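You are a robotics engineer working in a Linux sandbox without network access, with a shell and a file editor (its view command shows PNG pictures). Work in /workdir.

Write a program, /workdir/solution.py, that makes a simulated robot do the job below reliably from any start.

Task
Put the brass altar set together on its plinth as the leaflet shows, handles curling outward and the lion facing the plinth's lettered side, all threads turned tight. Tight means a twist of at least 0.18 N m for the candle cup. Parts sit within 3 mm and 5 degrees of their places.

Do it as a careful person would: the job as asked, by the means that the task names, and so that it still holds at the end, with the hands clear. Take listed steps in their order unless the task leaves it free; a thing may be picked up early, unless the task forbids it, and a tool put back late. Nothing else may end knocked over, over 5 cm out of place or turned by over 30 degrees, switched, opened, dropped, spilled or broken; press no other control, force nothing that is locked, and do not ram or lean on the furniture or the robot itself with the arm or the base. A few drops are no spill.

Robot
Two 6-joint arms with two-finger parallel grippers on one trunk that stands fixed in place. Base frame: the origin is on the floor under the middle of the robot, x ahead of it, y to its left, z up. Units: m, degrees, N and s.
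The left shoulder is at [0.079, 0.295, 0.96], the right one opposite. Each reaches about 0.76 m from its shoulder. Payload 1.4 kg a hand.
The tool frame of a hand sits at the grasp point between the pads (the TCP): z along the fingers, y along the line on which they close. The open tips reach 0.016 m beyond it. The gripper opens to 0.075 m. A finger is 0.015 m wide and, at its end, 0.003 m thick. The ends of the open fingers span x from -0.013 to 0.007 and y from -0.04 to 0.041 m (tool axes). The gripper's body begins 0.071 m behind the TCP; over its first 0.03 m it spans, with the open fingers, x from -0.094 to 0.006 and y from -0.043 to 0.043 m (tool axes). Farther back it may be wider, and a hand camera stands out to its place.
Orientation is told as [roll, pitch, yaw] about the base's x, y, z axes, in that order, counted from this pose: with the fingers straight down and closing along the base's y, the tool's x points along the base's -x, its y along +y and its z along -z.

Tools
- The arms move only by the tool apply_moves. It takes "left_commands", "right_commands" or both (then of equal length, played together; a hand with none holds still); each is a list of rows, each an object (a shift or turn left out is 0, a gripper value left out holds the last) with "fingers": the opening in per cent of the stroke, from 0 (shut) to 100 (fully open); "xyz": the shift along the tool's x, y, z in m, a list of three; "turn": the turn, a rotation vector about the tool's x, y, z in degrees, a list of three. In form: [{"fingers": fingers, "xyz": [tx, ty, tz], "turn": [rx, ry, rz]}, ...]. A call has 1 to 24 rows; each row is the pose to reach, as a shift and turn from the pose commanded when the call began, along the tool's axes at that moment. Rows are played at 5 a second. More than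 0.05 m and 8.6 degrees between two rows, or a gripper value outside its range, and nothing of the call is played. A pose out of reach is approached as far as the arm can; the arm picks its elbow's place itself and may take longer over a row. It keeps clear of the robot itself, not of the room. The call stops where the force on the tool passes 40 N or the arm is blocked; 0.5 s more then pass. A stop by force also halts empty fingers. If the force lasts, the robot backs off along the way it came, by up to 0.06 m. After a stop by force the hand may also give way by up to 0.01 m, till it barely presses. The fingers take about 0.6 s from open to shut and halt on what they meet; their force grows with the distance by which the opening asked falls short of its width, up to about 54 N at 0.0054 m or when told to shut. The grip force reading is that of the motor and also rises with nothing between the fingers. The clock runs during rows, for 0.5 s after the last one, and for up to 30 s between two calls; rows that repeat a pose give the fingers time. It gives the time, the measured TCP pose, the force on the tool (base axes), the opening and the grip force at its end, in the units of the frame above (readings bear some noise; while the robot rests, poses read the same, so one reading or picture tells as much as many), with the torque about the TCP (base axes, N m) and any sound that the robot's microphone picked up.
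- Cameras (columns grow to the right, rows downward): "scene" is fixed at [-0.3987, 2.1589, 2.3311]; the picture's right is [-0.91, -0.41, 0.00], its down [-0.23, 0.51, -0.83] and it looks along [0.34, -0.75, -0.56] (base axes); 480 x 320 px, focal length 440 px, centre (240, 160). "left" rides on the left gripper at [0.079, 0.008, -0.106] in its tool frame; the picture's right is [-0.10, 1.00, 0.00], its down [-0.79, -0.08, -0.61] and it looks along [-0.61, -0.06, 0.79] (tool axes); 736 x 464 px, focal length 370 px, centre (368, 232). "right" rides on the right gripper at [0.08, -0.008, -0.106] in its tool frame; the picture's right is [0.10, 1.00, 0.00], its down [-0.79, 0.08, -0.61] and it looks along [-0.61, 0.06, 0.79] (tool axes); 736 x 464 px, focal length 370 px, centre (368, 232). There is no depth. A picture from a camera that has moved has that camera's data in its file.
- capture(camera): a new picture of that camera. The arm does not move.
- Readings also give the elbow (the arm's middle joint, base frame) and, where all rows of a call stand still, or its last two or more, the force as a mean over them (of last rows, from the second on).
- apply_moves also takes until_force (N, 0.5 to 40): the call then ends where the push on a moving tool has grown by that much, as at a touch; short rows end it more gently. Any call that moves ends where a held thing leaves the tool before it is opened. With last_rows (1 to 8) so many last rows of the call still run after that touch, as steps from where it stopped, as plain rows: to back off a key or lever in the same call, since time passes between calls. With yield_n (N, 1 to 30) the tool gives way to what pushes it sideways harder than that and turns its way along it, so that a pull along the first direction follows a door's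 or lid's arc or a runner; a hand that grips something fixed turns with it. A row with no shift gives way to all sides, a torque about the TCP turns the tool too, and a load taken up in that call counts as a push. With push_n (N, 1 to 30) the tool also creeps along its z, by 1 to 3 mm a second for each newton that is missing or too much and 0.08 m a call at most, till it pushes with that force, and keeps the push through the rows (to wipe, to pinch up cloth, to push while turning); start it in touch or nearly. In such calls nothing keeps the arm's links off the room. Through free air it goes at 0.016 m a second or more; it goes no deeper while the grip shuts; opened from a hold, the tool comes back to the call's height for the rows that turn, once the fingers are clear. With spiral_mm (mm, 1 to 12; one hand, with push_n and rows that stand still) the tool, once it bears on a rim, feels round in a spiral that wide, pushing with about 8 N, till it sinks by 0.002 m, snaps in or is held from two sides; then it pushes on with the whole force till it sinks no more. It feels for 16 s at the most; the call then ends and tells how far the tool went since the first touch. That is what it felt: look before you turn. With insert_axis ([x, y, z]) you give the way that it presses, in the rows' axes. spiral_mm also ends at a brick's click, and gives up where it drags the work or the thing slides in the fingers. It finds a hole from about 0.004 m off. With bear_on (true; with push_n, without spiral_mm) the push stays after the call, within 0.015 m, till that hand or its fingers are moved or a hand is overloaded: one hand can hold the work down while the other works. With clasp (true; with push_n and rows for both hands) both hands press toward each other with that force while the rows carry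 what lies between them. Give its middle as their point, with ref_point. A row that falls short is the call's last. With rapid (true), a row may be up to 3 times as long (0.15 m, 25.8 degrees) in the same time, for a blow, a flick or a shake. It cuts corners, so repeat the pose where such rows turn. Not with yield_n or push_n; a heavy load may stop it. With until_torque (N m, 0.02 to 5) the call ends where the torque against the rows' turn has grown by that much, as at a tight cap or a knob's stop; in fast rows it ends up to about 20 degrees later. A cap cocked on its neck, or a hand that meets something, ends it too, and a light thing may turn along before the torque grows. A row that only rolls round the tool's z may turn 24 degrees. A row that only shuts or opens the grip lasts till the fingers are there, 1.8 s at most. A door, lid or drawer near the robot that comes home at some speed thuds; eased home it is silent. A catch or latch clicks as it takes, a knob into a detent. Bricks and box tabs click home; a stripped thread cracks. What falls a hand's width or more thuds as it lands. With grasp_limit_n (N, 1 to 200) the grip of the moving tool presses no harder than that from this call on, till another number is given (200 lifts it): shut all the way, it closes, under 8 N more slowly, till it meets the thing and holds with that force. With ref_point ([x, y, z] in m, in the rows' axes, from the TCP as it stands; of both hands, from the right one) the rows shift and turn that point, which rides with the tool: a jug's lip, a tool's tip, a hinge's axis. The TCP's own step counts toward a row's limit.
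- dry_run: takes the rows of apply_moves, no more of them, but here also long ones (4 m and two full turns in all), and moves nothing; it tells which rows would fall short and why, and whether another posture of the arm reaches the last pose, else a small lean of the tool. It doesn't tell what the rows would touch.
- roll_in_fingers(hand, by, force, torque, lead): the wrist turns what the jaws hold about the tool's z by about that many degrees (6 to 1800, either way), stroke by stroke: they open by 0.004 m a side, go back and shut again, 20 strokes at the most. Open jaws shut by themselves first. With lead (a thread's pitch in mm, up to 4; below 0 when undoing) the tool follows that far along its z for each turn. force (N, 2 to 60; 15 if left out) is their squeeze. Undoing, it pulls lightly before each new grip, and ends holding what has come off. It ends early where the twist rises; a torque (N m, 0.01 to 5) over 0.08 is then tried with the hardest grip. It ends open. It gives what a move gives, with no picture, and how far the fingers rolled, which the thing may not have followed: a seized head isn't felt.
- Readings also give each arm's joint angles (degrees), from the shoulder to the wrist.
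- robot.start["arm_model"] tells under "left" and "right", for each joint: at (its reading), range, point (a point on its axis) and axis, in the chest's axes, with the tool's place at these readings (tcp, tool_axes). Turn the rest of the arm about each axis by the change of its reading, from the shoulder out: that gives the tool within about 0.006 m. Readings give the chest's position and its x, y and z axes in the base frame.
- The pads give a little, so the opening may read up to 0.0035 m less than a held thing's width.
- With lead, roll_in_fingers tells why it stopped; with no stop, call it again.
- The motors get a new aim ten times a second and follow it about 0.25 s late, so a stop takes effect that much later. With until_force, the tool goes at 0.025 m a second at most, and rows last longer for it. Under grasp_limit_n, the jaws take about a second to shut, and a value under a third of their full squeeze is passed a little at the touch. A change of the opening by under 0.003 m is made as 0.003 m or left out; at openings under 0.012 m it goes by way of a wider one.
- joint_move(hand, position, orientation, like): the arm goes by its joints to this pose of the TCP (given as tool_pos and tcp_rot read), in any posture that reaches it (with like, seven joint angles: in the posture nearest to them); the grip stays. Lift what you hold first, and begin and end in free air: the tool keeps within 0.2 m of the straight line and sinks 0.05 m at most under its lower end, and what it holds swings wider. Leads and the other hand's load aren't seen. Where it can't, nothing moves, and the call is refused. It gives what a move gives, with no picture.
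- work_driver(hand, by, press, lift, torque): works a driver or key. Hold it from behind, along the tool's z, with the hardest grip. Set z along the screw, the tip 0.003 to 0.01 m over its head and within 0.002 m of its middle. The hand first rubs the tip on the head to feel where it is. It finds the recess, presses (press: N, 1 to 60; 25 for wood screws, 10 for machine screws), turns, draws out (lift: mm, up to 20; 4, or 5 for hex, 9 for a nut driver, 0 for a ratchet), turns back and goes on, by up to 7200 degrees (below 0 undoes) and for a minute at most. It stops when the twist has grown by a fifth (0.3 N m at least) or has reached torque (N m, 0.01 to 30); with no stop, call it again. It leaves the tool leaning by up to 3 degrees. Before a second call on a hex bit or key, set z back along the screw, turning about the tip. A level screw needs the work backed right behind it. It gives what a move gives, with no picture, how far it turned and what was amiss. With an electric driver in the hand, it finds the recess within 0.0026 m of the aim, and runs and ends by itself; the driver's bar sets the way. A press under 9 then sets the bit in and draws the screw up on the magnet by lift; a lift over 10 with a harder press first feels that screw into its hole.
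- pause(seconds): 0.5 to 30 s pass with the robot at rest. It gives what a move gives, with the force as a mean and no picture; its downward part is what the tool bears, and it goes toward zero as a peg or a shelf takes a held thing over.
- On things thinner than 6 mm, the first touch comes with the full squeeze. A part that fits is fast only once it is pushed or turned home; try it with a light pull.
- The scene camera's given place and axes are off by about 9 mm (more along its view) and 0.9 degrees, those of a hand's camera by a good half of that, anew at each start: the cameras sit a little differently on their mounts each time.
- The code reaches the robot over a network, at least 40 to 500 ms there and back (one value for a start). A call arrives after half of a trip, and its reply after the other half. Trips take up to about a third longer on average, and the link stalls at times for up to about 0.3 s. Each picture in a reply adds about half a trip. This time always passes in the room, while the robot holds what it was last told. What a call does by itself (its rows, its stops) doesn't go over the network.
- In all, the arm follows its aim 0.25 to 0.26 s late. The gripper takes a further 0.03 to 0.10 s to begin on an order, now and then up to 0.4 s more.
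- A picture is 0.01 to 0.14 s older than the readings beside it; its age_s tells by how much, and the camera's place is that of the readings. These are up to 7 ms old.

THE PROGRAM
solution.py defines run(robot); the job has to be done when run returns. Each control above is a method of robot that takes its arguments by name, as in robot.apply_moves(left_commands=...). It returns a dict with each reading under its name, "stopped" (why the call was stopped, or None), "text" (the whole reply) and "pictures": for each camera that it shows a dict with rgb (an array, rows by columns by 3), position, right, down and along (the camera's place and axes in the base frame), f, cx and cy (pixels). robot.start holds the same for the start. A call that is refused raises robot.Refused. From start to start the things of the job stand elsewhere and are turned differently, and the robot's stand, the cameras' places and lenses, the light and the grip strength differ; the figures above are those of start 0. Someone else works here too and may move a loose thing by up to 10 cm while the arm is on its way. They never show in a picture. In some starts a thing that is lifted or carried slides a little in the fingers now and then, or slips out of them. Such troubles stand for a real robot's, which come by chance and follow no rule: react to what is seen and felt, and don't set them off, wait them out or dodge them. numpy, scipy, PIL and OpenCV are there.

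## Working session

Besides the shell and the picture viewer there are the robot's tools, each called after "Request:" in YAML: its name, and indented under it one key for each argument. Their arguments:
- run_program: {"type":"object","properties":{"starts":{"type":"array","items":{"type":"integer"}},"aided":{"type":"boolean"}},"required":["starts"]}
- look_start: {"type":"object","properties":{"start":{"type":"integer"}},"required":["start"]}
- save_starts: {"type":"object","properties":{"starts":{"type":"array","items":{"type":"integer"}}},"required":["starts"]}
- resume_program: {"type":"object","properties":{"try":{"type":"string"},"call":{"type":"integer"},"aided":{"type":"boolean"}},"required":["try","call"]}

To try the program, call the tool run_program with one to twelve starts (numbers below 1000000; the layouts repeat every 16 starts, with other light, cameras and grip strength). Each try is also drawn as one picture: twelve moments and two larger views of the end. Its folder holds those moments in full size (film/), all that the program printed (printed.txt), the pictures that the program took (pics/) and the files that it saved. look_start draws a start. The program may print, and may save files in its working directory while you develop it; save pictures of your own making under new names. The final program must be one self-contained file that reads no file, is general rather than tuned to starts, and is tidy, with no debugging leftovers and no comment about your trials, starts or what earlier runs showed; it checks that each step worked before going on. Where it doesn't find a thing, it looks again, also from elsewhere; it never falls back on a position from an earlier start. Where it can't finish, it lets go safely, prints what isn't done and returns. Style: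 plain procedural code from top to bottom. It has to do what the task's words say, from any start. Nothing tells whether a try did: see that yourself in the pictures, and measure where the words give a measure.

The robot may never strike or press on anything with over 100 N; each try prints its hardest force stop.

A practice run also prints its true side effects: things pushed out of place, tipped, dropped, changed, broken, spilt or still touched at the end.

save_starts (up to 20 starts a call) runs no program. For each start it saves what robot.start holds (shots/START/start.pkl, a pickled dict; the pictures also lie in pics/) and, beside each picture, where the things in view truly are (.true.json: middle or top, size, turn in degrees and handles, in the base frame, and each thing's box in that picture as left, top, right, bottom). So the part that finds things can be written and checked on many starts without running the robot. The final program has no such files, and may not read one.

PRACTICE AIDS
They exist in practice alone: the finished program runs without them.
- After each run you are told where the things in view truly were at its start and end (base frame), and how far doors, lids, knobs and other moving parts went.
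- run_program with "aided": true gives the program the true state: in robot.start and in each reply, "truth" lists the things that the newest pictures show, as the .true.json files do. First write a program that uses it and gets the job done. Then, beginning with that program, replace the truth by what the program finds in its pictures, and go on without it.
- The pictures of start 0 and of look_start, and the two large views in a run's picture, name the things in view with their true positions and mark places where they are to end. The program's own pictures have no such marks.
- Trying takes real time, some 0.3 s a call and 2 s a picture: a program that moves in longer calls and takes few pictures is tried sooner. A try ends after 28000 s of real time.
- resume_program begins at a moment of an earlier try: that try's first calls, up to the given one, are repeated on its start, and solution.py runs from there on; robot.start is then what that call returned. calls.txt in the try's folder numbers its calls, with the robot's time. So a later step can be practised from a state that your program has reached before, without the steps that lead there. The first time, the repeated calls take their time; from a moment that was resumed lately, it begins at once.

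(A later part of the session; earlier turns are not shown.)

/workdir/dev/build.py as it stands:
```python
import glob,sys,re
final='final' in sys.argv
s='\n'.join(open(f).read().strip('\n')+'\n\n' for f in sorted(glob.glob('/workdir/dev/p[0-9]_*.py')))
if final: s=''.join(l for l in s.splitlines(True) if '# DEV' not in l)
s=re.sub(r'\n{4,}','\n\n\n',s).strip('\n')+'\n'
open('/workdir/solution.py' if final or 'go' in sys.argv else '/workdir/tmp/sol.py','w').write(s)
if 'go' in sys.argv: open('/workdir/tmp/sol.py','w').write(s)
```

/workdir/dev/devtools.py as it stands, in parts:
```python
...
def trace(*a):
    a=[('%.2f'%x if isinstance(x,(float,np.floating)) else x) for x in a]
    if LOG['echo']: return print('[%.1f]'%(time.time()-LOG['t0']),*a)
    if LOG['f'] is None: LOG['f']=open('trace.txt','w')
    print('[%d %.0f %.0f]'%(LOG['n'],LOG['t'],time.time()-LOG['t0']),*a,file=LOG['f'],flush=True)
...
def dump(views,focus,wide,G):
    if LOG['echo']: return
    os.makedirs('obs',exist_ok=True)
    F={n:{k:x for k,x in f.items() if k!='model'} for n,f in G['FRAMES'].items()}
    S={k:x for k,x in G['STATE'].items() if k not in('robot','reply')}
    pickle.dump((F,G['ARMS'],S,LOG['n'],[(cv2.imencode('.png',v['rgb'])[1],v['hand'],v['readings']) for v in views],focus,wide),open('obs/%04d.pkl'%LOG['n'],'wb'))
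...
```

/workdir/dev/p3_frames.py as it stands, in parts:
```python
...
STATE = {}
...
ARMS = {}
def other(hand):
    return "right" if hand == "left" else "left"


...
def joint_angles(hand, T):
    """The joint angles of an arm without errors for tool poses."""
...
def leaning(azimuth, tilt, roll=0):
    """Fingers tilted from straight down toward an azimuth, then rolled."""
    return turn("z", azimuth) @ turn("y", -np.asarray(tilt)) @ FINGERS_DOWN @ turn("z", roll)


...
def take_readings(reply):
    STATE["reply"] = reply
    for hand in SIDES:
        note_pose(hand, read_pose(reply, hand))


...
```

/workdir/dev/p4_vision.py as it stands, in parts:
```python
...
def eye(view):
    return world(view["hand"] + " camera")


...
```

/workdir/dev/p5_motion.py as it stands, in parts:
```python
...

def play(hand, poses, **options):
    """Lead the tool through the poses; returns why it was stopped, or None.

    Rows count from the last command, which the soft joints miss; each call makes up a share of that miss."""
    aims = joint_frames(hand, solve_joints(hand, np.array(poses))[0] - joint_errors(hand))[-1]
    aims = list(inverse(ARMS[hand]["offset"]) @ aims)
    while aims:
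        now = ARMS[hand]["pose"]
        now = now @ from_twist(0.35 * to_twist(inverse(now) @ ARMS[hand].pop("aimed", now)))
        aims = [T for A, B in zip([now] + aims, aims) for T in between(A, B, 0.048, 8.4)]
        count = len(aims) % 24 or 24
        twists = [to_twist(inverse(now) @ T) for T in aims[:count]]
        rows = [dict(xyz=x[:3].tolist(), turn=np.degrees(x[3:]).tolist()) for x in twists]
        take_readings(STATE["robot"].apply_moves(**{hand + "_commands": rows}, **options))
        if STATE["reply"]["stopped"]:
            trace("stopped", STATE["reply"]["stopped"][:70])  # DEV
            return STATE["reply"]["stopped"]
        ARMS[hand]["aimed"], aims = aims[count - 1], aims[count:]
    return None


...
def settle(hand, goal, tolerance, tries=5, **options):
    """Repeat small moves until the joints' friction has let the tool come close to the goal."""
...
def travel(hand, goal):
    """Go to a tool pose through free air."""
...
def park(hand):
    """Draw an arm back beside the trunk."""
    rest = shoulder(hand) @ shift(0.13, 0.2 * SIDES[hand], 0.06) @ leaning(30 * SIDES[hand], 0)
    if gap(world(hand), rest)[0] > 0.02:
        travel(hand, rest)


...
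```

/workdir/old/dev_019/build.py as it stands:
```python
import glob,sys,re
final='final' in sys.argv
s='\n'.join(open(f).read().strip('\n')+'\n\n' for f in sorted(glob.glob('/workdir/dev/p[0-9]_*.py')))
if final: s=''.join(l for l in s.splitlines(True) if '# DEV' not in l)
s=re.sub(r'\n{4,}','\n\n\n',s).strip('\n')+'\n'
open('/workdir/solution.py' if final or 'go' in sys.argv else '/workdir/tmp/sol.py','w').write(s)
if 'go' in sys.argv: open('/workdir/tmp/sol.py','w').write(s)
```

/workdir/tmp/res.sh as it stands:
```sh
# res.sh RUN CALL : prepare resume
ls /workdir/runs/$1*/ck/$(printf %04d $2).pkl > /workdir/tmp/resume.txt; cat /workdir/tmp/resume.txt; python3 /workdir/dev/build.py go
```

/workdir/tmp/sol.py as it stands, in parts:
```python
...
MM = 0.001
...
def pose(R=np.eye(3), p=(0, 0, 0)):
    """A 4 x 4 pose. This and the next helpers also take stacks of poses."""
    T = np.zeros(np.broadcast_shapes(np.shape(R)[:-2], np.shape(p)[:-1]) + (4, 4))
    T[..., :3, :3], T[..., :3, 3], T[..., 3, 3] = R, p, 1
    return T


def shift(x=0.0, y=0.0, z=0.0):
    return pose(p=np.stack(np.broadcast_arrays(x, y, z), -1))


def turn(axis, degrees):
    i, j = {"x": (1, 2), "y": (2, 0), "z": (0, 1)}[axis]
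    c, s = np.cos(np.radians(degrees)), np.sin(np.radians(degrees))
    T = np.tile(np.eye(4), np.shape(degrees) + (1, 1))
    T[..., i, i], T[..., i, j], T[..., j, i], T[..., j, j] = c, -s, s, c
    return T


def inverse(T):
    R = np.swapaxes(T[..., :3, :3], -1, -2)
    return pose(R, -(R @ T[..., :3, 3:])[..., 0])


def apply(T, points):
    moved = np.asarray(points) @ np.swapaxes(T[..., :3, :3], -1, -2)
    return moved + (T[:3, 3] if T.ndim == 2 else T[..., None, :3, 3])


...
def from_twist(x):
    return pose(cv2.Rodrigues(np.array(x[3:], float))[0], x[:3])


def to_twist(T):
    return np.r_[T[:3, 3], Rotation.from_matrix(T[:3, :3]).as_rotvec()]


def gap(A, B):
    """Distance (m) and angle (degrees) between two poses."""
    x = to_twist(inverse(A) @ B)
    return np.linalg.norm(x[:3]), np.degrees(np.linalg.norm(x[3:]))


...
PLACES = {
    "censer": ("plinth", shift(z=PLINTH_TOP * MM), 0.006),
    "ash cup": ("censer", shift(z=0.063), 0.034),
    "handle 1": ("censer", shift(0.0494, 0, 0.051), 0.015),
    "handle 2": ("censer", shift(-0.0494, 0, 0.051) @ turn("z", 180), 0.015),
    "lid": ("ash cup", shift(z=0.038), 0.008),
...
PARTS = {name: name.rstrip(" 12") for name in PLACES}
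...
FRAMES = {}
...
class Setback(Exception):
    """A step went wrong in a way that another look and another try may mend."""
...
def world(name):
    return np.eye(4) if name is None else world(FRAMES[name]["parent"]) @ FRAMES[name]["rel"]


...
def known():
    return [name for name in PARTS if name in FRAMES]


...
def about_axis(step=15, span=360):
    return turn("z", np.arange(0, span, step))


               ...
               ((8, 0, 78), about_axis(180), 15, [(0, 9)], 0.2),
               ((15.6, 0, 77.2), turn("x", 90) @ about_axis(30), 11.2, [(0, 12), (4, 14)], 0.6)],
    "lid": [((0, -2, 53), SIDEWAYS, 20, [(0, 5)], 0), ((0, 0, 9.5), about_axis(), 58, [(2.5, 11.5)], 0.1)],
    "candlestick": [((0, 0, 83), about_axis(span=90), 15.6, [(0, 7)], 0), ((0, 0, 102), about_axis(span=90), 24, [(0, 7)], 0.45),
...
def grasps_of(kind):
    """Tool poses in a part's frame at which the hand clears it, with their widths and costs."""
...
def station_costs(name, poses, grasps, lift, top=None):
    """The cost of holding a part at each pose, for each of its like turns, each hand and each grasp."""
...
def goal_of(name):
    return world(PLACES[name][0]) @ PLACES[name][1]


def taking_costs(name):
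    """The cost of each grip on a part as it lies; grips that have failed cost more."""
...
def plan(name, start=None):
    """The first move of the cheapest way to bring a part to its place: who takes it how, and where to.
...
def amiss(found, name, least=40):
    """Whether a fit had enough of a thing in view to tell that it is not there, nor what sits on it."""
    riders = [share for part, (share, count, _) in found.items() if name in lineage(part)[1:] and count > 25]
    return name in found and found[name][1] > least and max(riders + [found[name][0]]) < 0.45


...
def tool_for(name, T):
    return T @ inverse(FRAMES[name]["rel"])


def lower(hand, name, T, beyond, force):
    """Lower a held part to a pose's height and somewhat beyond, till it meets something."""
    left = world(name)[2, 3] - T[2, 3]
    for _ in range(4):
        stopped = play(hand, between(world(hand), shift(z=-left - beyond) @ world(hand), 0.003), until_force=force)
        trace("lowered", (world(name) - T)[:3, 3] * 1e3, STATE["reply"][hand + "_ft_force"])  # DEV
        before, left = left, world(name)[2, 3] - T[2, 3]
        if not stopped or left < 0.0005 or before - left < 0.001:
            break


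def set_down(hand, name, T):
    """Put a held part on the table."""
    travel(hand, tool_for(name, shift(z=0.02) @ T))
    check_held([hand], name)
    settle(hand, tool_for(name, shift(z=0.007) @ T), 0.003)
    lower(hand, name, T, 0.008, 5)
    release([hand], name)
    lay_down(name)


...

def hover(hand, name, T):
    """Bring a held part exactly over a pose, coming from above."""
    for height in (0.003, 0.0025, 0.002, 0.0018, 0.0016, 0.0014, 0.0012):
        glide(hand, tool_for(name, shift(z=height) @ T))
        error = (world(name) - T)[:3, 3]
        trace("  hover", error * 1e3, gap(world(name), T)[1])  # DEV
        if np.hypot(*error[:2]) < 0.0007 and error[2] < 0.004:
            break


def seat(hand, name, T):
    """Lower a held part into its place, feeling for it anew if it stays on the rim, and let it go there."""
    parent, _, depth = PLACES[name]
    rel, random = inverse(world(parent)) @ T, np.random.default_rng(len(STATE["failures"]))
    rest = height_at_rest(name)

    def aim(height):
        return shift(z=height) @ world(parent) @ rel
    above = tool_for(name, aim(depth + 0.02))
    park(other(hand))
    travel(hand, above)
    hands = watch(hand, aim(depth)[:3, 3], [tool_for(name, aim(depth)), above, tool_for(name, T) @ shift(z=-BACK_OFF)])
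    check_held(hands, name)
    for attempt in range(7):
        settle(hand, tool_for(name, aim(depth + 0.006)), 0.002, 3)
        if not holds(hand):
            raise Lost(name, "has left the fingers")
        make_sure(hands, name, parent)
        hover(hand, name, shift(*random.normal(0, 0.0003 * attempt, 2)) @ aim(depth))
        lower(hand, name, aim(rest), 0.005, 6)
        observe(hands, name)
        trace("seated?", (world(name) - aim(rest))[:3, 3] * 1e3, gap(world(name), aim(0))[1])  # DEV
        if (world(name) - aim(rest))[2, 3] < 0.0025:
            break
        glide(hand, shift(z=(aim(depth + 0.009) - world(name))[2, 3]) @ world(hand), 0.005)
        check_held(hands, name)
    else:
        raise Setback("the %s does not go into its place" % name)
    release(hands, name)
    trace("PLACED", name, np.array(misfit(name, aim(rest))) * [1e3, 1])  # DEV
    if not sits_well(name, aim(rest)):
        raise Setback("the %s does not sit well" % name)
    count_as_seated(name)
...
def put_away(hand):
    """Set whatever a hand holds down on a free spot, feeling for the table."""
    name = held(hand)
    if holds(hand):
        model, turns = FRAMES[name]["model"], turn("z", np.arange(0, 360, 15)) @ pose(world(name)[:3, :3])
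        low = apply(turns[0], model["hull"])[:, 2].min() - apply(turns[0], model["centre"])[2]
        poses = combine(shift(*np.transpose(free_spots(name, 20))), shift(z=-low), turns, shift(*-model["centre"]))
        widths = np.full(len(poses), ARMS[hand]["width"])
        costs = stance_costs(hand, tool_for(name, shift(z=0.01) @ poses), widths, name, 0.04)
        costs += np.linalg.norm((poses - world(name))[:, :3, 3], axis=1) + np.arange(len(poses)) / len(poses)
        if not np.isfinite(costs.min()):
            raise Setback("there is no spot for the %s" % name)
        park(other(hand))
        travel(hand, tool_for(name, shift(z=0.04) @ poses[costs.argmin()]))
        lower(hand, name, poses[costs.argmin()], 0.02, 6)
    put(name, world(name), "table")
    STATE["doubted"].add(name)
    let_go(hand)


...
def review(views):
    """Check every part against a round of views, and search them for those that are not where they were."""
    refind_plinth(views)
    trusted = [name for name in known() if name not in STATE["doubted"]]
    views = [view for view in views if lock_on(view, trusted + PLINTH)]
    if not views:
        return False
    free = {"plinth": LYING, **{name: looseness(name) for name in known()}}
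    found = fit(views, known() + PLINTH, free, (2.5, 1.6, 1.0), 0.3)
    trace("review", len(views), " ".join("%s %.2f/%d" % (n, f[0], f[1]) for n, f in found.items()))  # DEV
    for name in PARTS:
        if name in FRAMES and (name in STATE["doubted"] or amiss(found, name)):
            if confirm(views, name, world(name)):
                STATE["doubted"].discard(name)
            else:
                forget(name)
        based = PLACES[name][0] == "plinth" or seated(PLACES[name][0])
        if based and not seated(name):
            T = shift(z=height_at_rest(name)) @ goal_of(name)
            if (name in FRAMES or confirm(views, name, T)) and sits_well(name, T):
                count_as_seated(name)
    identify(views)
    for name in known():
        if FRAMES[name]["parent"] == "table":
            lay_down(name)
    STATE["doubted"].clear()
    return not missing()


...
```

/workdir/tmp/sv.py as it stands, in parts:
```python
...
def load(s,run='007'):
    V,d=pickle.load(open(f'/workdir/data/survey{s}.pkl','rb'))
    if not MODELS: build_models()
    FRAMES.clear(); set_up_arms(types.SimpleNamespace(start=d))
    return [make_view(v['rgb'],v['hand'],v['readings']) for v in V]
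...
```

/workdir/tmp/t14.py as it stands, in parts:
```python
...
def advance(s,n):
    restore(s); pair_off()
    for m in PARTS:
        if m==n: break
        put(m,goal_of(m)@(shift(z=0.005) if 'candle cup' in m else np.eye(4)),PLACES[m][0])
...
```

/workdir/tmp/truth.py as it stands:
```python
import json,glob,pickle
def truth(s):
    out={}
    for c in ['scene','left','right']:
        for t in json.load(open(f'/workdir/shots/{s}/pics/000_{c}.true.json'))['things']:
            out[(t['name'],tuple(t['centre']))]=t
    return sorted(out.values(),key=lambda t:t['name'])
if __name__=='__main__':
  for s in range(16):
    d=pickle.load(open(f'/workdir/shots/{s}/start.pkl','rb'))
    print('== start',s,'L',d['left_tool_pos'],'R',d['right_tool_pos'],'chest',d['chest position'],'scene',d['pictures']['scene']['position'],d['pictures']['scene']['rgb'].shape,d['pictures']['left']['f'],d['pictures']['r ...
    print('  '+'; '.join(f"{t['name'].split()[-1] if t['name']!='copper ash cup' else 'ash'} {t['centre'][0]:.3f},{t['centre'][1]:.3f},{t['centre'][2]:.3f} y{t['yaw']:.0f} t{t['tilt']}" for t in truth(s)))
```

```bash
cd /workdir; awk '{n=substr($1,2)+0} n>=126&&n<=222' runs/024_start23/trace.txt | sed 's/censer.*plinth/…/' | cut -c1-200
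```

```text
[126 215 290]   see [1.55 1.55] handle 1 0.95/177 [0. 0. 0. 0. 0. 0.] [ 0.25 -0.49  0.54  0.33 -0.53 -0.33]
[126 215 290] CK handle 1
[126 215 290] MOVE handle 1 right place 0.26 14.00 45.54 69.60
[128 222 302]   watch 1.00 0.25 [-0.83  0.32  0.47] 0.02
[131 227 314]   see [1.32 1.33 1.32 1.32] … 0.95/63 rings 0.84/86 [-0.4  -0.05  0.38  0.34 -0.03 -0.  ] [ 0.08  0.18 -0.11  0.04  0.11 -0.15] [ 0.19  0.09 -0.65 -0.01  0.77  0.05]
[134 232 322]   see [1.28] … 0.95/62 rings 0.85/85 [-0.43 -0.01  0.43  0.22 -0.07 -0.19] [ 0.06  0.21 -0.15  0.09  0.09 -0.15] [ 0.03  0.06  0.1  -0.12 -0.07  0.05]
[135 234 325]   hover [-0.66 -0.67  2.1 ] 0.26
[136 235 326]   hover [0.48 0.09 1.88] 0.17
[137 236 329] stopped stopped in row 6 (right hand): the force on the tool changed by as muc
[137 236 329] lowered [ 1.24  1.1  12.3 ] [-1.8, -2.1, 0.3]
[138 238 332] stopped stopped in row 5 (right hand): the force on the tool changed by as muc
[138 238 332] lowered [ 2.12  1.83 12.15] [-1.4, -1.3, 0.2]
[140 238 335]   see [1.24] … 0.96/64 rings 0.83/86 [-0.35 -0.    0.3   0.16 -0.07 -0.09] [ 0.07  0.21 -0.1   0.04  0.1  -0.12] [ 1.07  0.42 -2.2  -0.42  1.29  0.32]
[140 238 335] seated? [ 0.45  0.79 13.1 ] 0.81
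[143 240 344]   see [1.24 1.25 1.23 1.26] … 0.94/63 rings 0.81/88 [-0.31  0.15  0.29  0.17 -0.03 -0.08] [ 0.06  0.19 -0.07  0.02  0.1  -0.11] [ 1.12  0.42 -2.14 -0.52  1.11  0.31]
[148 247 354]   see [1.31] … 0.95/63 rings 0.81/90 [-0.34  0.09  0.38  0.19 -0.03 -0.15] [ 0.06  0.18 -0.08  0.07  0.11 -0.11] [-0.69  0.05  0.66 -0.23  0.31 -0.17]
[149 249 356]   hover [ 0.95 -1.25  4.46] 0.46
[150 250 357]   hover [ 1.6  -0.01  4.43] 0.56
[151 251 359]   hover [0.6  0.07 4.07] 0.30
[152 252 360]   hover [0.3  0.36 2.31] 0.18
[153 253 362] stopped stopped in row 5 (right hand): the force on the tool changed by as muc
[153 253 362] lowered [-0.38  2.22 12.01] [0.0, -0.7, 1.7]
[154 255 365] stopped stopped in row 5 (right hand): the force on the tool changed by as muc
[154 255 365] lowered [ 0.55  3.17 11.74] [-1.4, -1.2, 1.1]
[156 255 368]   see [1.25] … 0.95/63 rings 0.78/88 [-0.35  0.    0.33  0.19 -0.08 -0.06] [ 0.06  0.2  -0.08  0.06  0.1  -0.12] [ 0.31  0.4  -1.75 -0.09  1.72  0.33]
[156 255 368] seated? [-0.33  1.62 13.68] 0.59
[159 257 378]   see [1.29 1.3  1.29 1.29] … 0.95/63 rings 0.80/89 [-0.37  0.1   0.43  0.22 -0.08 -0.15] [ 0.05  0.2  -0.08  0.06  0.1  -0.11] [-0.34  0.46 -0.82 -0.02  1.63  0.31]
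[164 264 388]   see [1.34] … 0.95/63 rings 0.81/88 [-0.21  0.07  0.41  0.23 -0.16 -0.12] [ 0.05  0.2  -0.08  0.06  0.09 -0.14] [-0.02 -0.01 -0.14 -0.23  0.2  -0.12]
[165 266 390]   hover [-0.38  0.28  2.23] 0.23
[166 268 394] stopped stopped in row 8 (right hand): the force on the tool changed by as muc
[166 268 394] lowered [ 3.95  5.   13.42] [-0.6, -0.4, 0.0]
[167 270 397] stopped stopped in row 5 (right hand): the force on the tool changed by as muc
[167 270 397] lowered [ 3.93  5.93 12.91] [-2.0, -1.7, -0.1]
[169 270 399]   see [1.27] … 0.95/63 rings 0.80/90 [-0.33 -0.02  0.3   0.15 -0.09  0.  ] [ 0.06  0.21 -0.09  0.05  0.13 -0.11] [ 0.34 -0.06 -0.78 -0.19  0.29 -0.1 ]
[169 270 399] seated? [ 5.08  5.23 15.03] 3.24
[172 272 408]   see [1.3  1.31 1.31 1.32] … 0.95/62 rings 0.83/92 [-0.35  0.16  0.28  0.15 -0.02  0.01] [ 0.05  0.23 -0.1   0.02  0.12 -0.11] [ 0.35 -0.05 -0.81 -0.28  0.38 -0.12]
[176 278 417]   see [1.32] … 0.95/62 rings 0.84/89 [-0.37  0.05  0.42  0.22 -0.1  -0.14] [ 0.04  0.21 -0.07  0.03  0.09 -0.15] [-0.32 -0.03  0.59  0.04 -0.19 -0.03]
[177 280 419]   hover [-0.89 -0.94  5.83] 0.09
[178 281 420]   hover [-0.27 -0.65  4.14] 0.05
[179 282 421]   hover [-0.68 -0.28  1.85] 0.18
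[180 282 422]   hover [0.99 0.23 2.12] 0.08
[181 283 423]   hover [ 0.47 -0.16  1.24] 0.06
[182 285 424] stopped stopped in row 4 (right hand): the force on the tool changed by as muc
[182 285 424] lowered [ 1.07  0.71 12.08] [-1.9, -1.9, 0.3]
[183 286 427] stopped stopped in row 4 (right hand): the force on the tool changed by as muc
[183 286 427] lowered [ 1.89  2.63 11.8 ] [-1.6, -2.0, 0.7]
[185 286 429]   see [1.24] … 0.95/62 rings 0.80/92 [-0.35 -0.02  0.32  0.19 -0.07  0.01] [ 0.04  0.22 -0.1   0.05  0.11 -0.11] [ 0.55  0.1  -2.03  0.06  1.68  0.09]
[185 286 429] seated? [ 1.43  1.14 13.83] 0.91
[188 288 438]   see [1.26 1.25 1.28 1.25] … 0.95/62 rings 0.83/89 [-0.43  0.04  0.45  0.28 -0.06 -0.02] [ 0.04  0.21 -0.1   0.06  0.13 -0.14] [-0.05  0.23 -0.89  0.14  1.2   0.19]
[192 294 446]   see [1.29] … 0.95/61 rings 0.82/90 [-0.29  0.1   0.42  0.19 -0.06 -0.17] [ 0.02  0.23 -0.09  0.03  0.09 -0.15] [ 0.08 -0.1  -0.4  -0.16  0.37 -0.16]
[193 296 448]   hover [ 0.89 -0.96  2.7 ] 0.53
[194 297 449]   hover [-0.24 -0.22  1.65] 0.18
[195 299 452] lowered [ 0.43 -1.35 -0.26] [0.8, -0.4, -1.0]
[197 299 454]   see [1.24] … 0.95/62 rings 0.81/94 [-0.18 -0.02  0.29  0.13 -0.07 -0.11] [ 0.03  0.19 -0.07  0.04  0.14 -0.1 ] [ 0.62 -0.15 -1.03 -0.11  0.35 -0.13]
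[197 299 455] seated? [0.24 0.07 2.26] 0.76
[202 304 464]   see [1.34 1.33 1.33 1.34] … 0.95/62 rings 0.80/90 [-0.15  0.11  0.15  0.11  0.06  0.03] [ 0.04  0.18 -0.03  0.01  0.16 -0.14] [-0.59  0.02 -1.59 -0.4   0.6  -0.14]
[202 304 464] PLACED handle 1 [0.56 0.25]
[202 304 464] CK handle 2
[202 304 470] MOVE handle 2 left place 2.13 11.20 8.96 84.91
[206 325 484]   see [1.63 1.63] lid 0.94/217 handle 2 0.95/166 plinth 0.91/30 [ 0.08  0.14 -0.3  -0.07  0.01  0.08] [-0.28 -0.23  0.01 -0.07 -0.   -0.02]
[208 327 486]   see [1.66] lid 0.92/274 handle 2 0.96/179 [ 0.08 -0.04 -0.14 -0.04  0.09  0.06] [-0.91  0.38 -0.02 -0.12 -0.06  0.06]
[212 331 488] grasp error [ 0.28 -0.55 -0.54 -0.01  0.07  0.06]
[213 332 489] closed 10.40 11.20 50.20
[215 333 492]   see [0.85 0.84 0.9  0.88] lid 0.92/275 handle 2 0.34/199 [-0.    0.01 -0.1  -0.18  0.02  0.1 ] [-6.05  4.28 -1.94 -3.64  5.56  3.05]
[216 333 495]   see [0.85 0.86 0.84 0.91] lid 0.93/273 handle 2 0.35/198 [-0.02  0.01 -0.11 -0.19  0.04  0.11] [-6.21  4.75 -3.14 -4.03  5.57  3.6 ]
[216 333 495] SETBACK the handle 2 is not where it should be
[218 342 503] stopped stopped in row 17 (left hand): the force on the tool changed by as muc
[218 342 503] lowered [ 0.13  0.27 -1.15] [-1.5, 0.6, -0.1]
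```

```bash
cd /workdir; cat > tmp/exp.py <<'E'
import pickle
R=STATE['robot']; LOGS=[]
def raw(hand,shifts,tag,**o):
    Rm=CMD[hand][:3,:3]
    rows=[dict(xyz=(Rm.T@np.array(s)*MM).tolist()) for s in shifts]
    r=R.apply_moves(**{hand+'_commands':rows},**o); take_readings(r)
    CMD[hand]=shift(*np.array(shifts[-1])*MM)@CMD[hand]
    LOGS.append((tag,hand,CMD[hand].copy(),ARMS[hand]['pose'].copy(),r[hand+'_ft_force'],r[hand+'_ft_torque'],r[hand+'_joint angles'],r['stopped']))
CMD={}
for hand,goal in (('left',shift(0.62,0.2,0.97)@leaning(-10,65)),('right',shift(0.5,-0.1,0.95)@leaning(20,35))):
    park(other(hand)); travel(hand,goal); CMD[hand]=ARMS[hand]['pose'].copy()
    for i in range(6): raw(hand,[(0,0,0)],'zero')
    for i in range(8):
        raw(hand,[(0,0,5*k) for k in (1,2,3)],'up'); raw(hand,[(0,0,-3*k) for k in range(1,6)],'down')
    for i in range(6): raw(hand,[(0,0,z) for z in (8,15,12,9,6,3,0)],'both')
    for ax in range(3):
        for sg,n in ((1,8),(-1,16),(1,8)):
            for i in range(n): raw(hand,[np.eye(3)[ax]*sg],'xyz'[ax]+'+-'[sg<0])
    for i in range(4): raw(hand,[(0,0,0)]*3,'zero3')
    for i in range(4): raw(hand,[(0,0,0)]*3,'zero3')
pickle.dump(LOGS,open('/workdir/tmp/servo1.pkl','wb'))
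E
touch tmp/exp_on; ls runs/024_start23/ck | head -3; bash tmp/res.sh 024_start23 28
```

```text
0028.pkl
0065.pkl
0097.pkl
/workdir/runs/024_start23/ck/0028.pkl
```

Request:
resume_program:
  try: "024_start23"
  call: 28

```text
start 23: the program ran to its end; ended at 306 s after 268 calls; force stops 0; side effects: none; picture: runs/025_start23/film.png
truly, at the start (base frame, m): wooden plinth middle [0.625, 0.071, 0.757], turned -105.0 degrees; brass censer middle [0.484, 0.435, 0.788], turned -174.0 degrees; copper ash cup middle [0.32, 0.285, 0.763], turned -56.0 degrees; lion lid middle [0.416, 0.289, 0.771], turned -161.0 degrees; curled handle middle [0.561, 0.336, 0.747], turned -62.0 degrees; brass candlestick middle [0.612, -0.173, 0.806], turned 24.0 degrees; drip pan middle [0.378, -0.159, 0.748], turned 6.0 degrees; curled handle middle [0.38, -0.008, 0.747], turned 133.0 degrees; brass candlestick middle [0.604, -0.334, 0.806], turned -141.0 degrees; drip pan middle [0.399, -0.436, 0.748], turned -165.0 degrees; candle cup middle [0.404, 0.08, 0.755], turned 166.0 degrees; candle cup middle [0.524, -0.226, 0.755], turned 140.0 degrees
truly, at the end (base frame, m): wooden plinth middle [0.625, 0.071, 0.757], turned -105.0 degrees; brass censer middle [0.484, 0.435, 0.788], turned -174.0 degrees; copper ash cup middle [0.32, 0.285, 0.763], turned -56.0 degrees; lion lid middle [0.416, 0.289, 0.771], turned -161.0 degrees; curled handle middle [0.561, 0.336, 0.747], turned -62.0 degrees; brass candlestick middle [0.612, -0.173, 0.806], turned 24.0 degrees; drip pan middle [0.378, -0.159, 0.748], turned 6.0 degrees; curled handle middle [0.38, -0.008, 0.747], turned 133.0 degrees; brass candlestick middle [0.604, -0.334, 0.806],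 turned -141.0 degrees; drip pan middle [0.399, -0.436, 0.748], turned -165.0 degrees; candle cup middle [0.404, 0.08, 0.755], turned 166.0 degrees; candle cup middle [0.524, -0.226, 0.755], turned 140.0 degrees; leaflet middle [0.884, 0.03, 0.873], turned -90.0 degrees
```

```bash
cd /workdir/tmp; cat > a.py <<'E'
from sv import *
load(7)
L=pickle.load(open('servo1.pkl','rb'))
for tag,h,C,P,F,M,q,st in L:
    if h=='left' and tag[0]!='y':
        print('%-5s'%tag,' '.join('%5.1f'%x for x in 1e3*(P-C)[:3,3]),'|',' '.join('%5.2f'%x for x in joint_angles(h,P)-joint_angles(h,C)),'|',' '.join('%4.1f'%x for x in F))
E
python3 a.py
```

```text
zero    0.0   0.1  -0.3 | -0.01  0.02  0.05 -0.07 -0.01 -0.00 | -0.7 -0.4  1.1
zero   -0.1   0.1  -0.4 | -0.01  0.01  0.09 -0.09 -0.01 -0.00 |  0.1  0.3  1.6
zero   -0.1   0.1  -0.5 | -0.01  0.01  0.10 -0.12 -0.01 -0.00 |  0.1  0.6  0.0
zero    0.0   0.0  -0.6 |  0.00  0.04  0.08 -0.13  0.00  0.00 |  0.6  0.4  0.2
zero    0.0   0.0  -0.7 |  0.00  0.05  0.10 -0.15  0.00  0.00 |  0.4 -0.3  0.1
zero    0.0   0.0  -0.7 |  0.00  0.05  0.10 -0.15  0.00  0.00 |  0.1 -0.1  1.3
up      1.8  -0.2  -1.4 | -0.02  0.40  0.04 -0.74 -0.02  0.01 |  1.4 -0.2 -0.3
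down   -0.6  -0.2  -0.2 |  0.04 -0.10  0.19 -0.09  0.04  0.01 | -0.5  0.8  0.8
up      1.0  -0.8  -1.4 |  0.08  0.26  0.23 -0.79  0.07  0.05 | -1.0  0.8  0.1
down   -0.3  -1.1   0.9 |  0.11 -0.09 -0.09  0.18  0.01  0.04 |  0.4  0.5  1.5
up      1.4  -1.2  -2.3 |  0.12  0.41  0.23 -0.95  0.11  0.06 | -0.5  0.7 -1.5
down   -0.2   0.6   2.1 | -0.08 -0.24 -0.08  0.22 -0.08  0.00 |  0.4 -0.1  0.2
up      1.4  -0.8  -1.3 |  0.07  0.33  0.11 -0.74  0.06  0.04 |  0.3 -0.5 -2.0
down   -0.9  -0.5   0.4 |  0.08 -0.19  0.17  0.02  0.07  0.07 |  1.4  0.3  1.4
up      0.4  -0.7  -2.1 |  0.07  0.18  0.51 -0.99  0.06  0.08 | -0.4  0.3 -1.3
down   -0.1  -0.3   0.7 |  0.03 -0.08  0.03 -0.06  0.02  0.08 | -0.3 -0.5  1.3
up      0.6  -1.1  -1.7 |  0.12  0.21  0.38 -0.89  0.11  0.10 |  0.2  0.3 -0.3
down   -0.8  -0.5   0.7 |  0.07 -0.19  0.11  0.09  0.06  0.10 |  1.0 -0.2  1.0
up      0.3  -0.4  -2.0 |  0.04  0.14  0.54 -0.99  0.03  0.07 | -0.1 -0.5 -1.9
down   -0.6  -0.3   1.4 |  0.04 -0.21 -0.04  0.25  0.03  0.09 |  0.0 -0.5  1.0
up      1.1  -0.6  -1.1 |  0.00  0.25  0.18 -0.73 -0.10  0.06 |  0.5  0.7 -1.0
down   -0.1  -1.2   1.2 |  0.15 -0.06 -0.20  0.26  0.13  0.12 | -0.3 -0.1  1.3
both    0.1   0.4   1.3 | -0.03 -0.11 -0.07  0.08  0.05  0.09 |  0.7 -0.4  0.7
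both    0.4  -1.1   0.8 |  0.12  0.06 -0.28  0.22  0.10  0.11 | -0.2  1.0  0.5
both   -0.3   0.3   0.7 | -0.01 -0.12  0.01  0.12  0.07  0.10 | -0.5  0.7  1.1
both    0.0  -0.2   1.1 |  0.05 -0.07 -0.16  0.23  0.12  0.12 | -0.1  0.7  0.9
both   -0.8  -0.2   0.0 |  0.03 -0.15  0.22 -0.07  0.02  0.08 |  1.1  0.0  0.8
both   -0.4  -1.3   1.0 |  0.17 -0.11 -0.09  0.20  0.15  0.13 | -0.4  0.2  0.8
x+     -1.4  -1.2   0.1 |  0.18 -0.24  0.32 -0.08  0.16  0.14 | -1.4  0.5  0.9
x+     -1.7  -1.0  -0.6 |  0.16 -0.24  0.40 -0.06  0.14  0.13 | -2.2  0.8  0.3
x+     -1.0  -0.3   0.1 |  0.05 -0.22  0.37 -0.26  0.03  0.12 | -2.8  0.6  0.1
x+     -0.8   0.1   0.1 |  0.02 -0.19  0.34 -0.25  0.10  0.14 | -2.1  0.0  0.0
x+     -0.6   0.1   0.7 |  0.02 -0.21  0.31 -0.30  0.10  0.14 | -2.2  0.4  0.1
x+     -1.5   0.1   0.8 |  0.04 -0.40  0.56 -0.36  0.12  0.14 | -1.6  0.7 -0.4
x+     -0.3  -0.1   1.1 |  0.07 -0.21  0.39 -0.58  0.24  0.18 | -3.8  0.9 -0.9
x+      0.3   0.1   2.5 | -0.00 -0.23  0.27 -0.64  0.08  0.14 | -2.2  0.6 -0.3
x-      0.9  -0.5   2.7 |  0.06 -0.11  0.03 -0.53  0.14  0.16 |  1.3  0.7  0.8
x-      1.5  -0.1   2.0 | -0.01  0.07 -0.14 -0.44  0.07  0.14 |  1.7  0.0  0.3
x-      0.5   0.5  -1.6 | -0.06  0.20  0.10 -0.31  0.01  0.12 |  2.6  0.1 -0.4
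x-      0.3   0.3  -2.4 | -0.03  0.25  0.14 -0.29  0.04  0.14 |  3.6 -0.5 -0.3
x-     -0.3   0.0  -2.0 |  0.02  0.13  0.13 -0.06  0.10  0.13 |  3.2 -0.2  0.0
x-      0.6   0.1  -2.3 | -0.01  0.32 -0.08 -0.05  0.07  0.11 |  2.1  0.0  0.0
x-     -0.8   0.0  -3.5 |  0.03  0.17  0.25 -0.02  0.10  0.14 |  3.5 -0.1  0.2
x-     -0.5  -0.2  -3.0 |  0.02  0.19  0.20 -0.09  0.00  0.10 |  2.9 -1.1  0.1
x-      0.5  -0.2  -3.2 | -0.00  0.42 -0.17  0.15 -0.03  0.09 |  2.8 -0.1 -0.2
x-     -0.1  -0.8  -3.5 |  0.09  0.35  0.01  0.04  0.06  0.13 |  2.6 -0.1 -0.5
x-     -0.6  -1.2  -3.5 |  0.13  0.24  0.24 -0.19  0.00  0.10 | -0.3 -0.4 -0.1
x-      0.1  -0.9  -2.8 |  0.07  0.30  0.08 -0.19 -0.05  0.07 |  1.7 -0.1  0.1
x-     -0.2  -0.7  -2.7 |  0.05  0.24  0.05  0.00 -0.07  0.07 |  2.2  0.1 -0.3
x-      0.1  -0.4  -1.8 |  0.04  0.21 -0.03  0.02  0.02  0.10 |  2.8  0.0 -0.6
x-      0.1   0.2  -1.7 | -0.05  0.19 -0.12  0.22 -0.06  0.07 |  2.4 -0.5  0.2
x-      0.4  -0.9  -2.8 |  0.06  0.38 -0.11  0.03 -0.06  0.07 |  1.6 -0.9 -0.2
x+     -0.7  -1.5  -3.0 |  0.14  0.20  0.19 -0.09 -0.08  0.07 |  0.2  0.7 -0.4
x+     -0.9  -0.6  -2.1 |  0.05  0.04  0.29 -0.13 -0.07  0.10 | -2.0  0.9  0.6
x+     -0.4  -1.1   0.3 |  0.11 -0.08  0.13 -0.15 -0.01  0.10 | -3.0  1.4 -0.6
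x+     -1.2   0.0   0.2 |  0.01 -0.27  0.42 -0.25 -0.00  0.11 | -2.7  0.1  0.0
x+     -0.8  -0.1   0.7 |  0.02 -0.24  0.35 -0.31  0.00  0.10 | -2.2  1.0 -0.2
x+     -0.2  -1.1   0.7 |  0.14 -0.10  0.24 -0.44  0.12  0.14 | -1.8  1.1 -1.3
x+     -0.1  -0.9   1.6 |  0.11 -0.19  0.33 -0.64  0.08  0.15 | -1.4  0.3  0.2
x+     -0.3  -0.9   1.0 |  0.11 -0.19  0.47 -0.78  0.09  0.15 | -2.9  0.4  0.3
z+      0.6  -0.1  -1.8 |  0.07  0.23  0.30 -0.72  0.32  0.29 |  0.5 -0.2  0.0
z+      0.4   0.4  -0.9 |  0.00  0.08  0.38 -0.76  0.25  0.30 |  2.1 -0.8 -0.6
z+      0.1   0.1  -1.6 |  0.05  0.08  0.54 -0.93  0.30  0.32 |  0.3 -0.2 -0.7
z+     -0.1   0.0  -1.7 |  0.07  0.05  0.61 -0.96  0.31  0.32 |  0.0 -0.8 -1.4
z+     -0.3  -0.4  -1.5 |  0.09  0.01  0.62 -0.93  0.24  0.30 | -1.5 -0.5 -0.9
z+     -0.2  -0.1  -0.8 |  0.05 -0.04  0.51 -0.78  0.20  0.28 | -0.1  0.5 -0.2
z+     -0.2  -0.1  -1.6 |  0.05  0.02  0.63 -0.95  0.20  0.28 |  0.2 -0.5 -0.5
z+      0.2   0.1  -0.6 |  0.05  0.00  0.50 -0.90  0.30  0.31 |  1.8 -0.4 -1.5
z-      0.2  -0.3   0.2 |  0.10 -0.04  0.36 -0.73  0.35  0.33 |  1.9 -0.2 -0.6
z-      0.1  -1.1   0.3 |  0.18 -0.02  0.22 -0.51  0.32  0.33 | -0.2 -1.2  0.3
z-      0.4  -0.2   1.2 |  0.05 -0.05  0.06 -0.31  0.20  0.28 | -0.5 -0.8 -0.2
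z-      0.2  -0.5   1.7 |  0.09 -0.10 -0.09 -0.02  0.24  0.30 | -0.3  0.0  0.5
z-      0.0  -0.4   0.4 |  0.12 -0.03  0.04 -0.11  0.37  0.32 | -1.1  0.2  0.3
z-     -0.2   0.2   0.7 |  0.05 -0.10 -0.03  0.12  0.29  0.30 |  0.6  0.8 -0.2
z-     -0.9   0.0   0.3 |  0.09 -0.18  0.10  0.18  0.33  0.32 |  1.4 -0.3 -0.5
z-     -0.8  -0.1   1.1 |  0.10 -0.22 -0.04  0.36  0.34  0.33 |  0.3 -0.5  0.5
z-     -0.6   0.0   1.6 |  0.08 -0.24 -0.05  0.28  0.33  0.31 | -0.1  0.2  0.8
z-     -0.1  -0.4   0.9 |  0.12 -0.07 -0.11  0.18  0.36  0.33 | -1.4  0.8  0.8
z-     -0.9   0.5  -0.6 |  0.02 -0.12  0.14  0.18  0.26  0.30 | -2.6 -0.3 -0.1
z-     -0.6   0.1   0.9 |  0.07 -0.19  0.06  0.13  0.31  0.31 | -0.7 -0.4  0.1
z-     -0.2  -0.1   0.3 |  0.09 -0.06  0.01  0.04  0.33  0.31 |  0.4  0.0  0.2
z-     -0.5   0.5  -1.1 |  0.01 -0.01  0.20 -0.09  0.26  0.30 | -2.9  0.1  0.3
z-     -0.3   0.3   0.1 |  0.04 -0.08  0.09 -0.01  0.28  0.30 |  0.2  0.5  0.6
z-      0.0   0.1   0.5 |  0.05 -0.04 -0.06  0.10  0.30  0.30 |  0.8  0.1  1.9
z+      0.0   0.1  -0.6 |  0.05  0.05  0.08 -0.13  0.30  0.30 |  0.0  0.5  1.4
z+      0.0  -0.3  -1.1 |  0.11  0.10  0.13 -0.23  0.35  0.32 | -2.3  0.6 -0.3
z+      0.0  -0.5  -1.8 |  0.14  0.15  0.32 -0.57  0.38  0.33 |  0.6  0.0 -0.2
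z+      0.2  -0.1  -2.3 |  0.04  0.21  0.36 -0.67  0.19  0.29 |  0.1 -0.2 -1.6
z+      0.5  -0.6  -1.7 |  0.10  0.22  0.28 -0.71  0.25  0.31 |  1.0 -0.3 -1.4
z+      1.1   0.1  -1.5 |  0.03  0.28  0.23 -0.82  0.27  0.31 | -0.1 -0.8 -1.0
z+      0.8   0.3  -1.1 |  0.01  0.18  0.28 -0.77  0.26  0.30 |  1.4 -0.4 -1.3
z+      0.5   0.0  -1.7 |  0.05  0.18  0.43 -0.91  0.30  0.32 |  1.1 -0.6 -1.6
zero3   0.5   0.0  -1.6 |  0.05  0.17  0.42 -0.89  0.30  0.32 |  0.6 -0.8 -1.1
zero3   0.7   0.0  -1.6 |  0.05  0.21  0.36 -0.87  0.30  0.32 |  0.8 -0.1 -1.0
zero3   0.7   0.0  -1.5 |  0.05  0.19  0.46 -1.05  0.30  0.31 |  1.2 -0.5 -1.1
zero3   0.7   0.0  -1.4 |  0.05  0.18  0.44 -1.03  0.30  0.31 |  0.1 -0.1 -0.1
zero3   0.7   0.0  -1.3 |  0.05  0.17  0.43 -1.01  0.30  0.31 | -0.6  0.9 -0.9
zero3   0.7   0.0  -1.2 |  0.05  0.17  0.42 -0.99  0.30  0.31 |  0.7  0.6 -1.2
zero3   0.7   0.0  -1.1 |  0.05  0.16  0.40 -0.96  0.30  0.31 |  0.3  0.0 -1.1
zero3   0.7   0.0  -0.8 |  0.05  0.13  0.36 -0.90  0.30  0.31 | -0.2  0.4 -0.7
```

```bash
cd /workdir
cat > tmp/ed.py <<'E'
def sub(f,a,b,n=1):
    f='/workdir/dev/'+f; s=open(f).read(); assert s.count(a)>=1,(f,a); open(f,'w').write(s.replace(a,b) if n==0 else s.replace(a,b,n))
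def cut(f,a,b,new):
    """replace from the start of a up to the start of b"""
    f='/workdir/dev/'+f; s=open(f).read(); i=s.index(a); j=s.index(b,i+1) if b else len(s); open(f,'w').write(s[:i]+new+s[j:])
E
python3 - <<'E'
import sys; sys.path.insert(0,'tmp')
from ed import *
sub('p5_motion.py','def play(hand, poses, **options):','def play(hand, poses, heed=0.65, **options):')
sub('p5_motion.py','each call makes up a share of that miss."""','each call makes up the share heed of that miss."""')
sub('p5_motion.py','from_twist(0.35 * to_twist','from_twist((1 - heed) * to_twist')
cut('p8_skills.py','def lower(hand','def set_down','''def lower(hand, name, T, clear, beyond=0.006, circles=()):
    """Lower a held part in small steps that keep it over a pose, till the soft arm's lag tells that it bears.

    Down to the height clear it is in free air. Where it bears too high, it is led round in circles of these radii."""
    aim, bias, bearing, circles = world(name), 0.0, 0, list(circles)
    ARMS[hand].pop("aimed", None)
    for _ in range(70):
        now, ring = world(name), []
        off, lag = (now - T)[:3, 3], (now - aim)[2, 3] - bias
        free = off[2] > clear
        bias, bearing = bias + 0.5 * lag * free, (bearing + 1) * (lag > 0.0028 and not free)
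        trace("  lower", off * 1e3, lag * 1e3, gap(now, T)[1], STATE["reply"][hand + "_ft_force"])  # DEV
        if off[2] < -beyond or bearing > 1 and (off[2] < 0.0015 or not circles):
            break
        step = 0.0035 if off[2] > clear + 0.01 or 0.006 < off[2] < clear - 0.01 else 0.002
        if free and off[2] < clear + 0.002 and np.hypot(*off[:2]) > 0.0008:
            step = 0.0004
        gain = 0.45 if free else 0.3 if bearing else 0.15
        R = Rotation.from_rotvec(gain * to_twist(T @ inverse(now))[3:]).as_matrix()
        aim = pose(R @ aim[:3, :3], aim[:3, 3] - np.r_[gain * off[:2], step if free else min(step, 0.0045 - lag)])
        if bearing > 1:
            ring = [shift(*apply(turn("z", a), [circles[0], 0, 0])) @ aim for a in range(0, 361, 40)]
            circles.pop(0)
        if play(hand, tool_for(name, np.array(ring + [aim])), heed=0):
            raise Setback("the %s met something on its way down" % name)
    play(hand, [tool_for(name, shift(z=max(lag - 0.001, 0)) @ aim)], heed=0)


''')
sub('p8_skills.py','''    settle(hand, tool_for(name, shift(z=0.007) @ T), 0.003)
    lower(hand, name, T, 0.008, 5)
''','''    lower(hand, name, T, 0.005)
''')
cut('p8_skills.py','def hover(hand','def seat(hand','')
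sub('p8_skills.py','''        settle(hand, tool_for(name, aim(depth + 0.006)), 0.002, 3)
''','''        settle(hand, tool_for(name, aim(depth + 0.01)), 0.003, 2)
''')
sub('p8_skills.py','''        hover(hand, name, shift(*random.normal(0, 0.0003 * attempt, 2)) @ aim(depth))
        lower(hand, name, aim(rest), 0.005, 6)
''','''        lower(hand, name, shift(*random.normal(0, 0.0003 * attempt, 2)) @ aim(rest), depth - rest + 0.0012,
              circles=(0.0015, 0.002, 0.0027))
''')
sub('p8_skills.py','aim(depth + 0.009) - world','aim(depth + 0.018) - world')
sub('p8_skills.py','for attempt in range(7):','for attempt in range(5):')
sub('p9_run.py','lower(hand, name, poses[costs.argmin()], 0.02, 6)','lower(hand, name, poses[costs.argmin()], 0.028, 0.02)')
sub('p9_run.py','''    for name in PARTS:
        if name in FRAMES and (name in STATE["doubted"] or amiss(found, name)):
''','''    STATE["doubted"].update(name for name in known() if amiss(found, name))
    for name in PARTS:
        if name in FRAMES and name in STATE["doubted"]:
''')
sub('p7_plan.py''',''',
               ((15.6, 0, 77.2), turn("x", 90) @ about_axis(30), 11.2, [(0, 12), (4, 14)], 0.6)],''','],')
E
rm tmp/exp_on; cat > tmp/a.py <<'E'
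from t14 import *
import sol
for s,n in ((5,'handle 1'),(15,'handle 1'),(7,'handle 2')):
    advance(s,n); g=grasps_of('handle'); N=len(g[0])
    st=taking_costs(n).min(0); go=station_costs(n,goal_of(n)[None],g,PLACES[n][2]+0.02)[0].min(0)
    print(s,n,world(n)[:3,3],goal_of(n)[:3,3])
    for tag,c in (('take',st),('place',go)):
        for k in np.argsort(c)[:8]:
            if np.isfinite(c[k]): print(' ',tag,'LR'[k//N],'%.2f w%.1f'%(c[k],g[1][k%N]*1e3),(g[0][k%N][:3,3]*1e3).round(),g[0][k%N][:3,2].round(2),g[0][k%N][:3,0].round(2))
        print('  count',np.isfinite(c[:N]).sum(),np.isfinite(c[N:]).sum())
    t0=time.time(); m=plan(n); print(m['cost'],m['to'],time.time()-t0)
E
cd tmp; python3 a.py
```

```text
5 handle 1 [ 0.37 -0.01  0.75] [0.53 0.05 0.82]
  take R 0.27 w6.3 [-6. 14. 54.] [-0.   -0.98  0.17] [-0.   -0.17 -0.98]
  take L 0.28 w6.3 [-6. 15. 51.] [-0.   -0.94  0.34] [-0.   -0.34 -0.94]
  take R 0.28 w6.3 [-6. 15. 51.] [-0.   -0.94  0.34] [-0.   -0.34 -0.94]
  take L 0.28 w6.3 [-6. 14. 54.] [-0.   -0.98  0.17] [-0.   -0.17 -0.98]
  take L 0.29 w6.3 [-6. 14. 48.] [-0.   -0.87  0.5 ] [-0.   -0.5  -0.87]
  take R 0.29 w6.3 [-6. 14. 48.] [-0.   -0.87  0.5 ] [-0.   -0.5  -0.87]
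  take L 0.30 w6.3 [-6. 13. 46.] [-0.   -0.77  0.64] [-0.   -0.64 -0.77]
  take R 0.30 w6.3 [-6. 13. 46.] [-0.   -0.77  0.64] [-0.   -0.64 -0.77]
  count 27 47
  place R 0.05 w14.0 [ 1. -0. 60.] [-0.87  0.   -0.5 ] [ 0.5  -0.   -0.87]
  place R 0.06 w14.0 [ 2. -0. 59.] [-0.94  0.   -0.34] [ 0.34 -0.   -0.94]
  place R 0.06 w14.0 [ 6. -0. 36.] [-0.87  0.   -0.5 ] [ 0.5  -0.   -0.87]
  place R 0.09 w14.0 [ 7. -0. 35.] [-0.94  0.   -0.34] [ 0.34 -0.   -0.94]
  place R 0.18 w14.0 [ 2. -0. 57.] [-0.98  0.   -0.17] [ 0.17 -0.   -0.98]
  place L 0.21 w15.0 [ 0.  0. 82.] [ 0.87  0.   -0.5 ] [-0.5   0.   -0.87]
  place R 0.23 w15.0 [16. -0. 82.] [-0.87  0.   -0.5 ] [ 0.5  -0.   -0.87]
  place L 0.24 w15.0 [ 1.  0. 84.] [ 0.77  0.   -0.64] [-0.64  0.   -0.77]
  count 11 12
inf place 3.501194953918457
15 handle 1 [ 0.43 -0.08  0.75] [0.5  0.08 0.82]
  take R 0.29 w6.3 [-6. 14. 54.] [-0.   -0.98  0.17] [-0.   -0.17 -0.98]
  take R 0.31 w6.3 [-6. 15. 51.] [-0.   -0.94  0.34] [-0.   -0.34 -0.94]
  take R 0.32 w6.3 [-6. 14. 48.] [-0.   -0.87  0.5 ] [-0.   -0.5  -0.87]
  take R 0.33 w6.3 [-6. 13. 46.] [-0.   -0.77  0.64] [-0.   -0.64 -0.77]
  take L 0.33 w6.3 [-6. 13. 46.] [-0.   -0.77  0.64] [-0.   -0.64 -0.77]
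  take R 0.33 w7.2 [ 0. 14. 27.] [-0. -1.  0.] [-0. -0. -1.]
  take R 0.34 w7.2 [ 0. 14. 25.] [-0.   -0.98  0.17] [-0.   -0.17 -0.98]
  take L 0.34 w6.3 [-6. 14. 48.] [-0.   -0.87  0.5 ] [-0.   -0.5  -0.87]
  count 14 29
  place R 0.03 w14.0 [ 1. -0. 60.] [-0.87  0.   -0.5 ] [ 0.5  -0.   -0.87]
  place R 0.04 w14.0 [ 2. -0. 59.] [-0.94  0.   -0.34] [ 0.34 -0.   -0.94]
  place R 0.05 w14.0 [ 6. -0. 36.] [-0.87  0.   -0.5 ] [ 0.5  -0.   -0.87]
  place R 0.06 w14.0 [ 2. -0. 57.] [-0.98  0.   -0.17] [ 0.17 -0.   -0.98]
  place R 0.06 w14.0 [ 7. -0. 35.] [-0.94  0.   -0.34] [ 0.34 -0.   -0.94]
  place R 0.07 w14.0 [ 5. -0. 37.] [-0.77  0.   -0.64] [ 0.64 -0.   -0.77]
  place R 0.09 w14.0 [ 0. -0. 61.] [-0.77  0.   -0.64] [ 0.64 -0.   -0.77]
  place L 0.13 w14.0 [-10.   0.  63.] [ 0.5   0.   -0.87] [-0.87  0.   -0.5 ]
  count 19 12
inf place 2.9666802883148193
7 handle 2 [0.6  0.36 0.75] [0.64 0.12 0.82]
  take L 0.30 w6.3 [-6. 15. 53.] [-0.   -0.94 -0.34] [ 0.   -0.34  0.94]
  take L 0.35 w7.2 [ 0. 15. 24.] [-0.   -0.94 -0.34] [ 0.   -0.34  0.94]
  take L 0.35 w6.1 [-4. 15. 40.] [ 0.12 -0.94 -0.32] [-0.33 -0.34  0.88]
  take L 0.38 w6.1 [-3. 14. 38.] [ 0.06 -0.98 -0.16] [-0.34 -0.17  0.92]
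  take L 0.56 w7.2 [ 0. 14. 27.] [-0.   -0.87 -0.5 ] [ 0.   -0.5   0.87]
  take L 0.59 w6.3 [-6. 12. 54.] [-0.   -0.98 -0.17] [ 0.   -0.17  0.98]
  take L 0.65 w6.1 [-4. 12. 41.] [ 0.06 -0.98 -0.16] [-0.34 -0.17  0.92]
  take L 0.74 w6.1 [-4. 14. 42.] [ 0.18 -0.87 -0.47] [-0.3  -0.5   0.81]
  count 14 0
  count 0 0
inf place 2.4514973163604736
```

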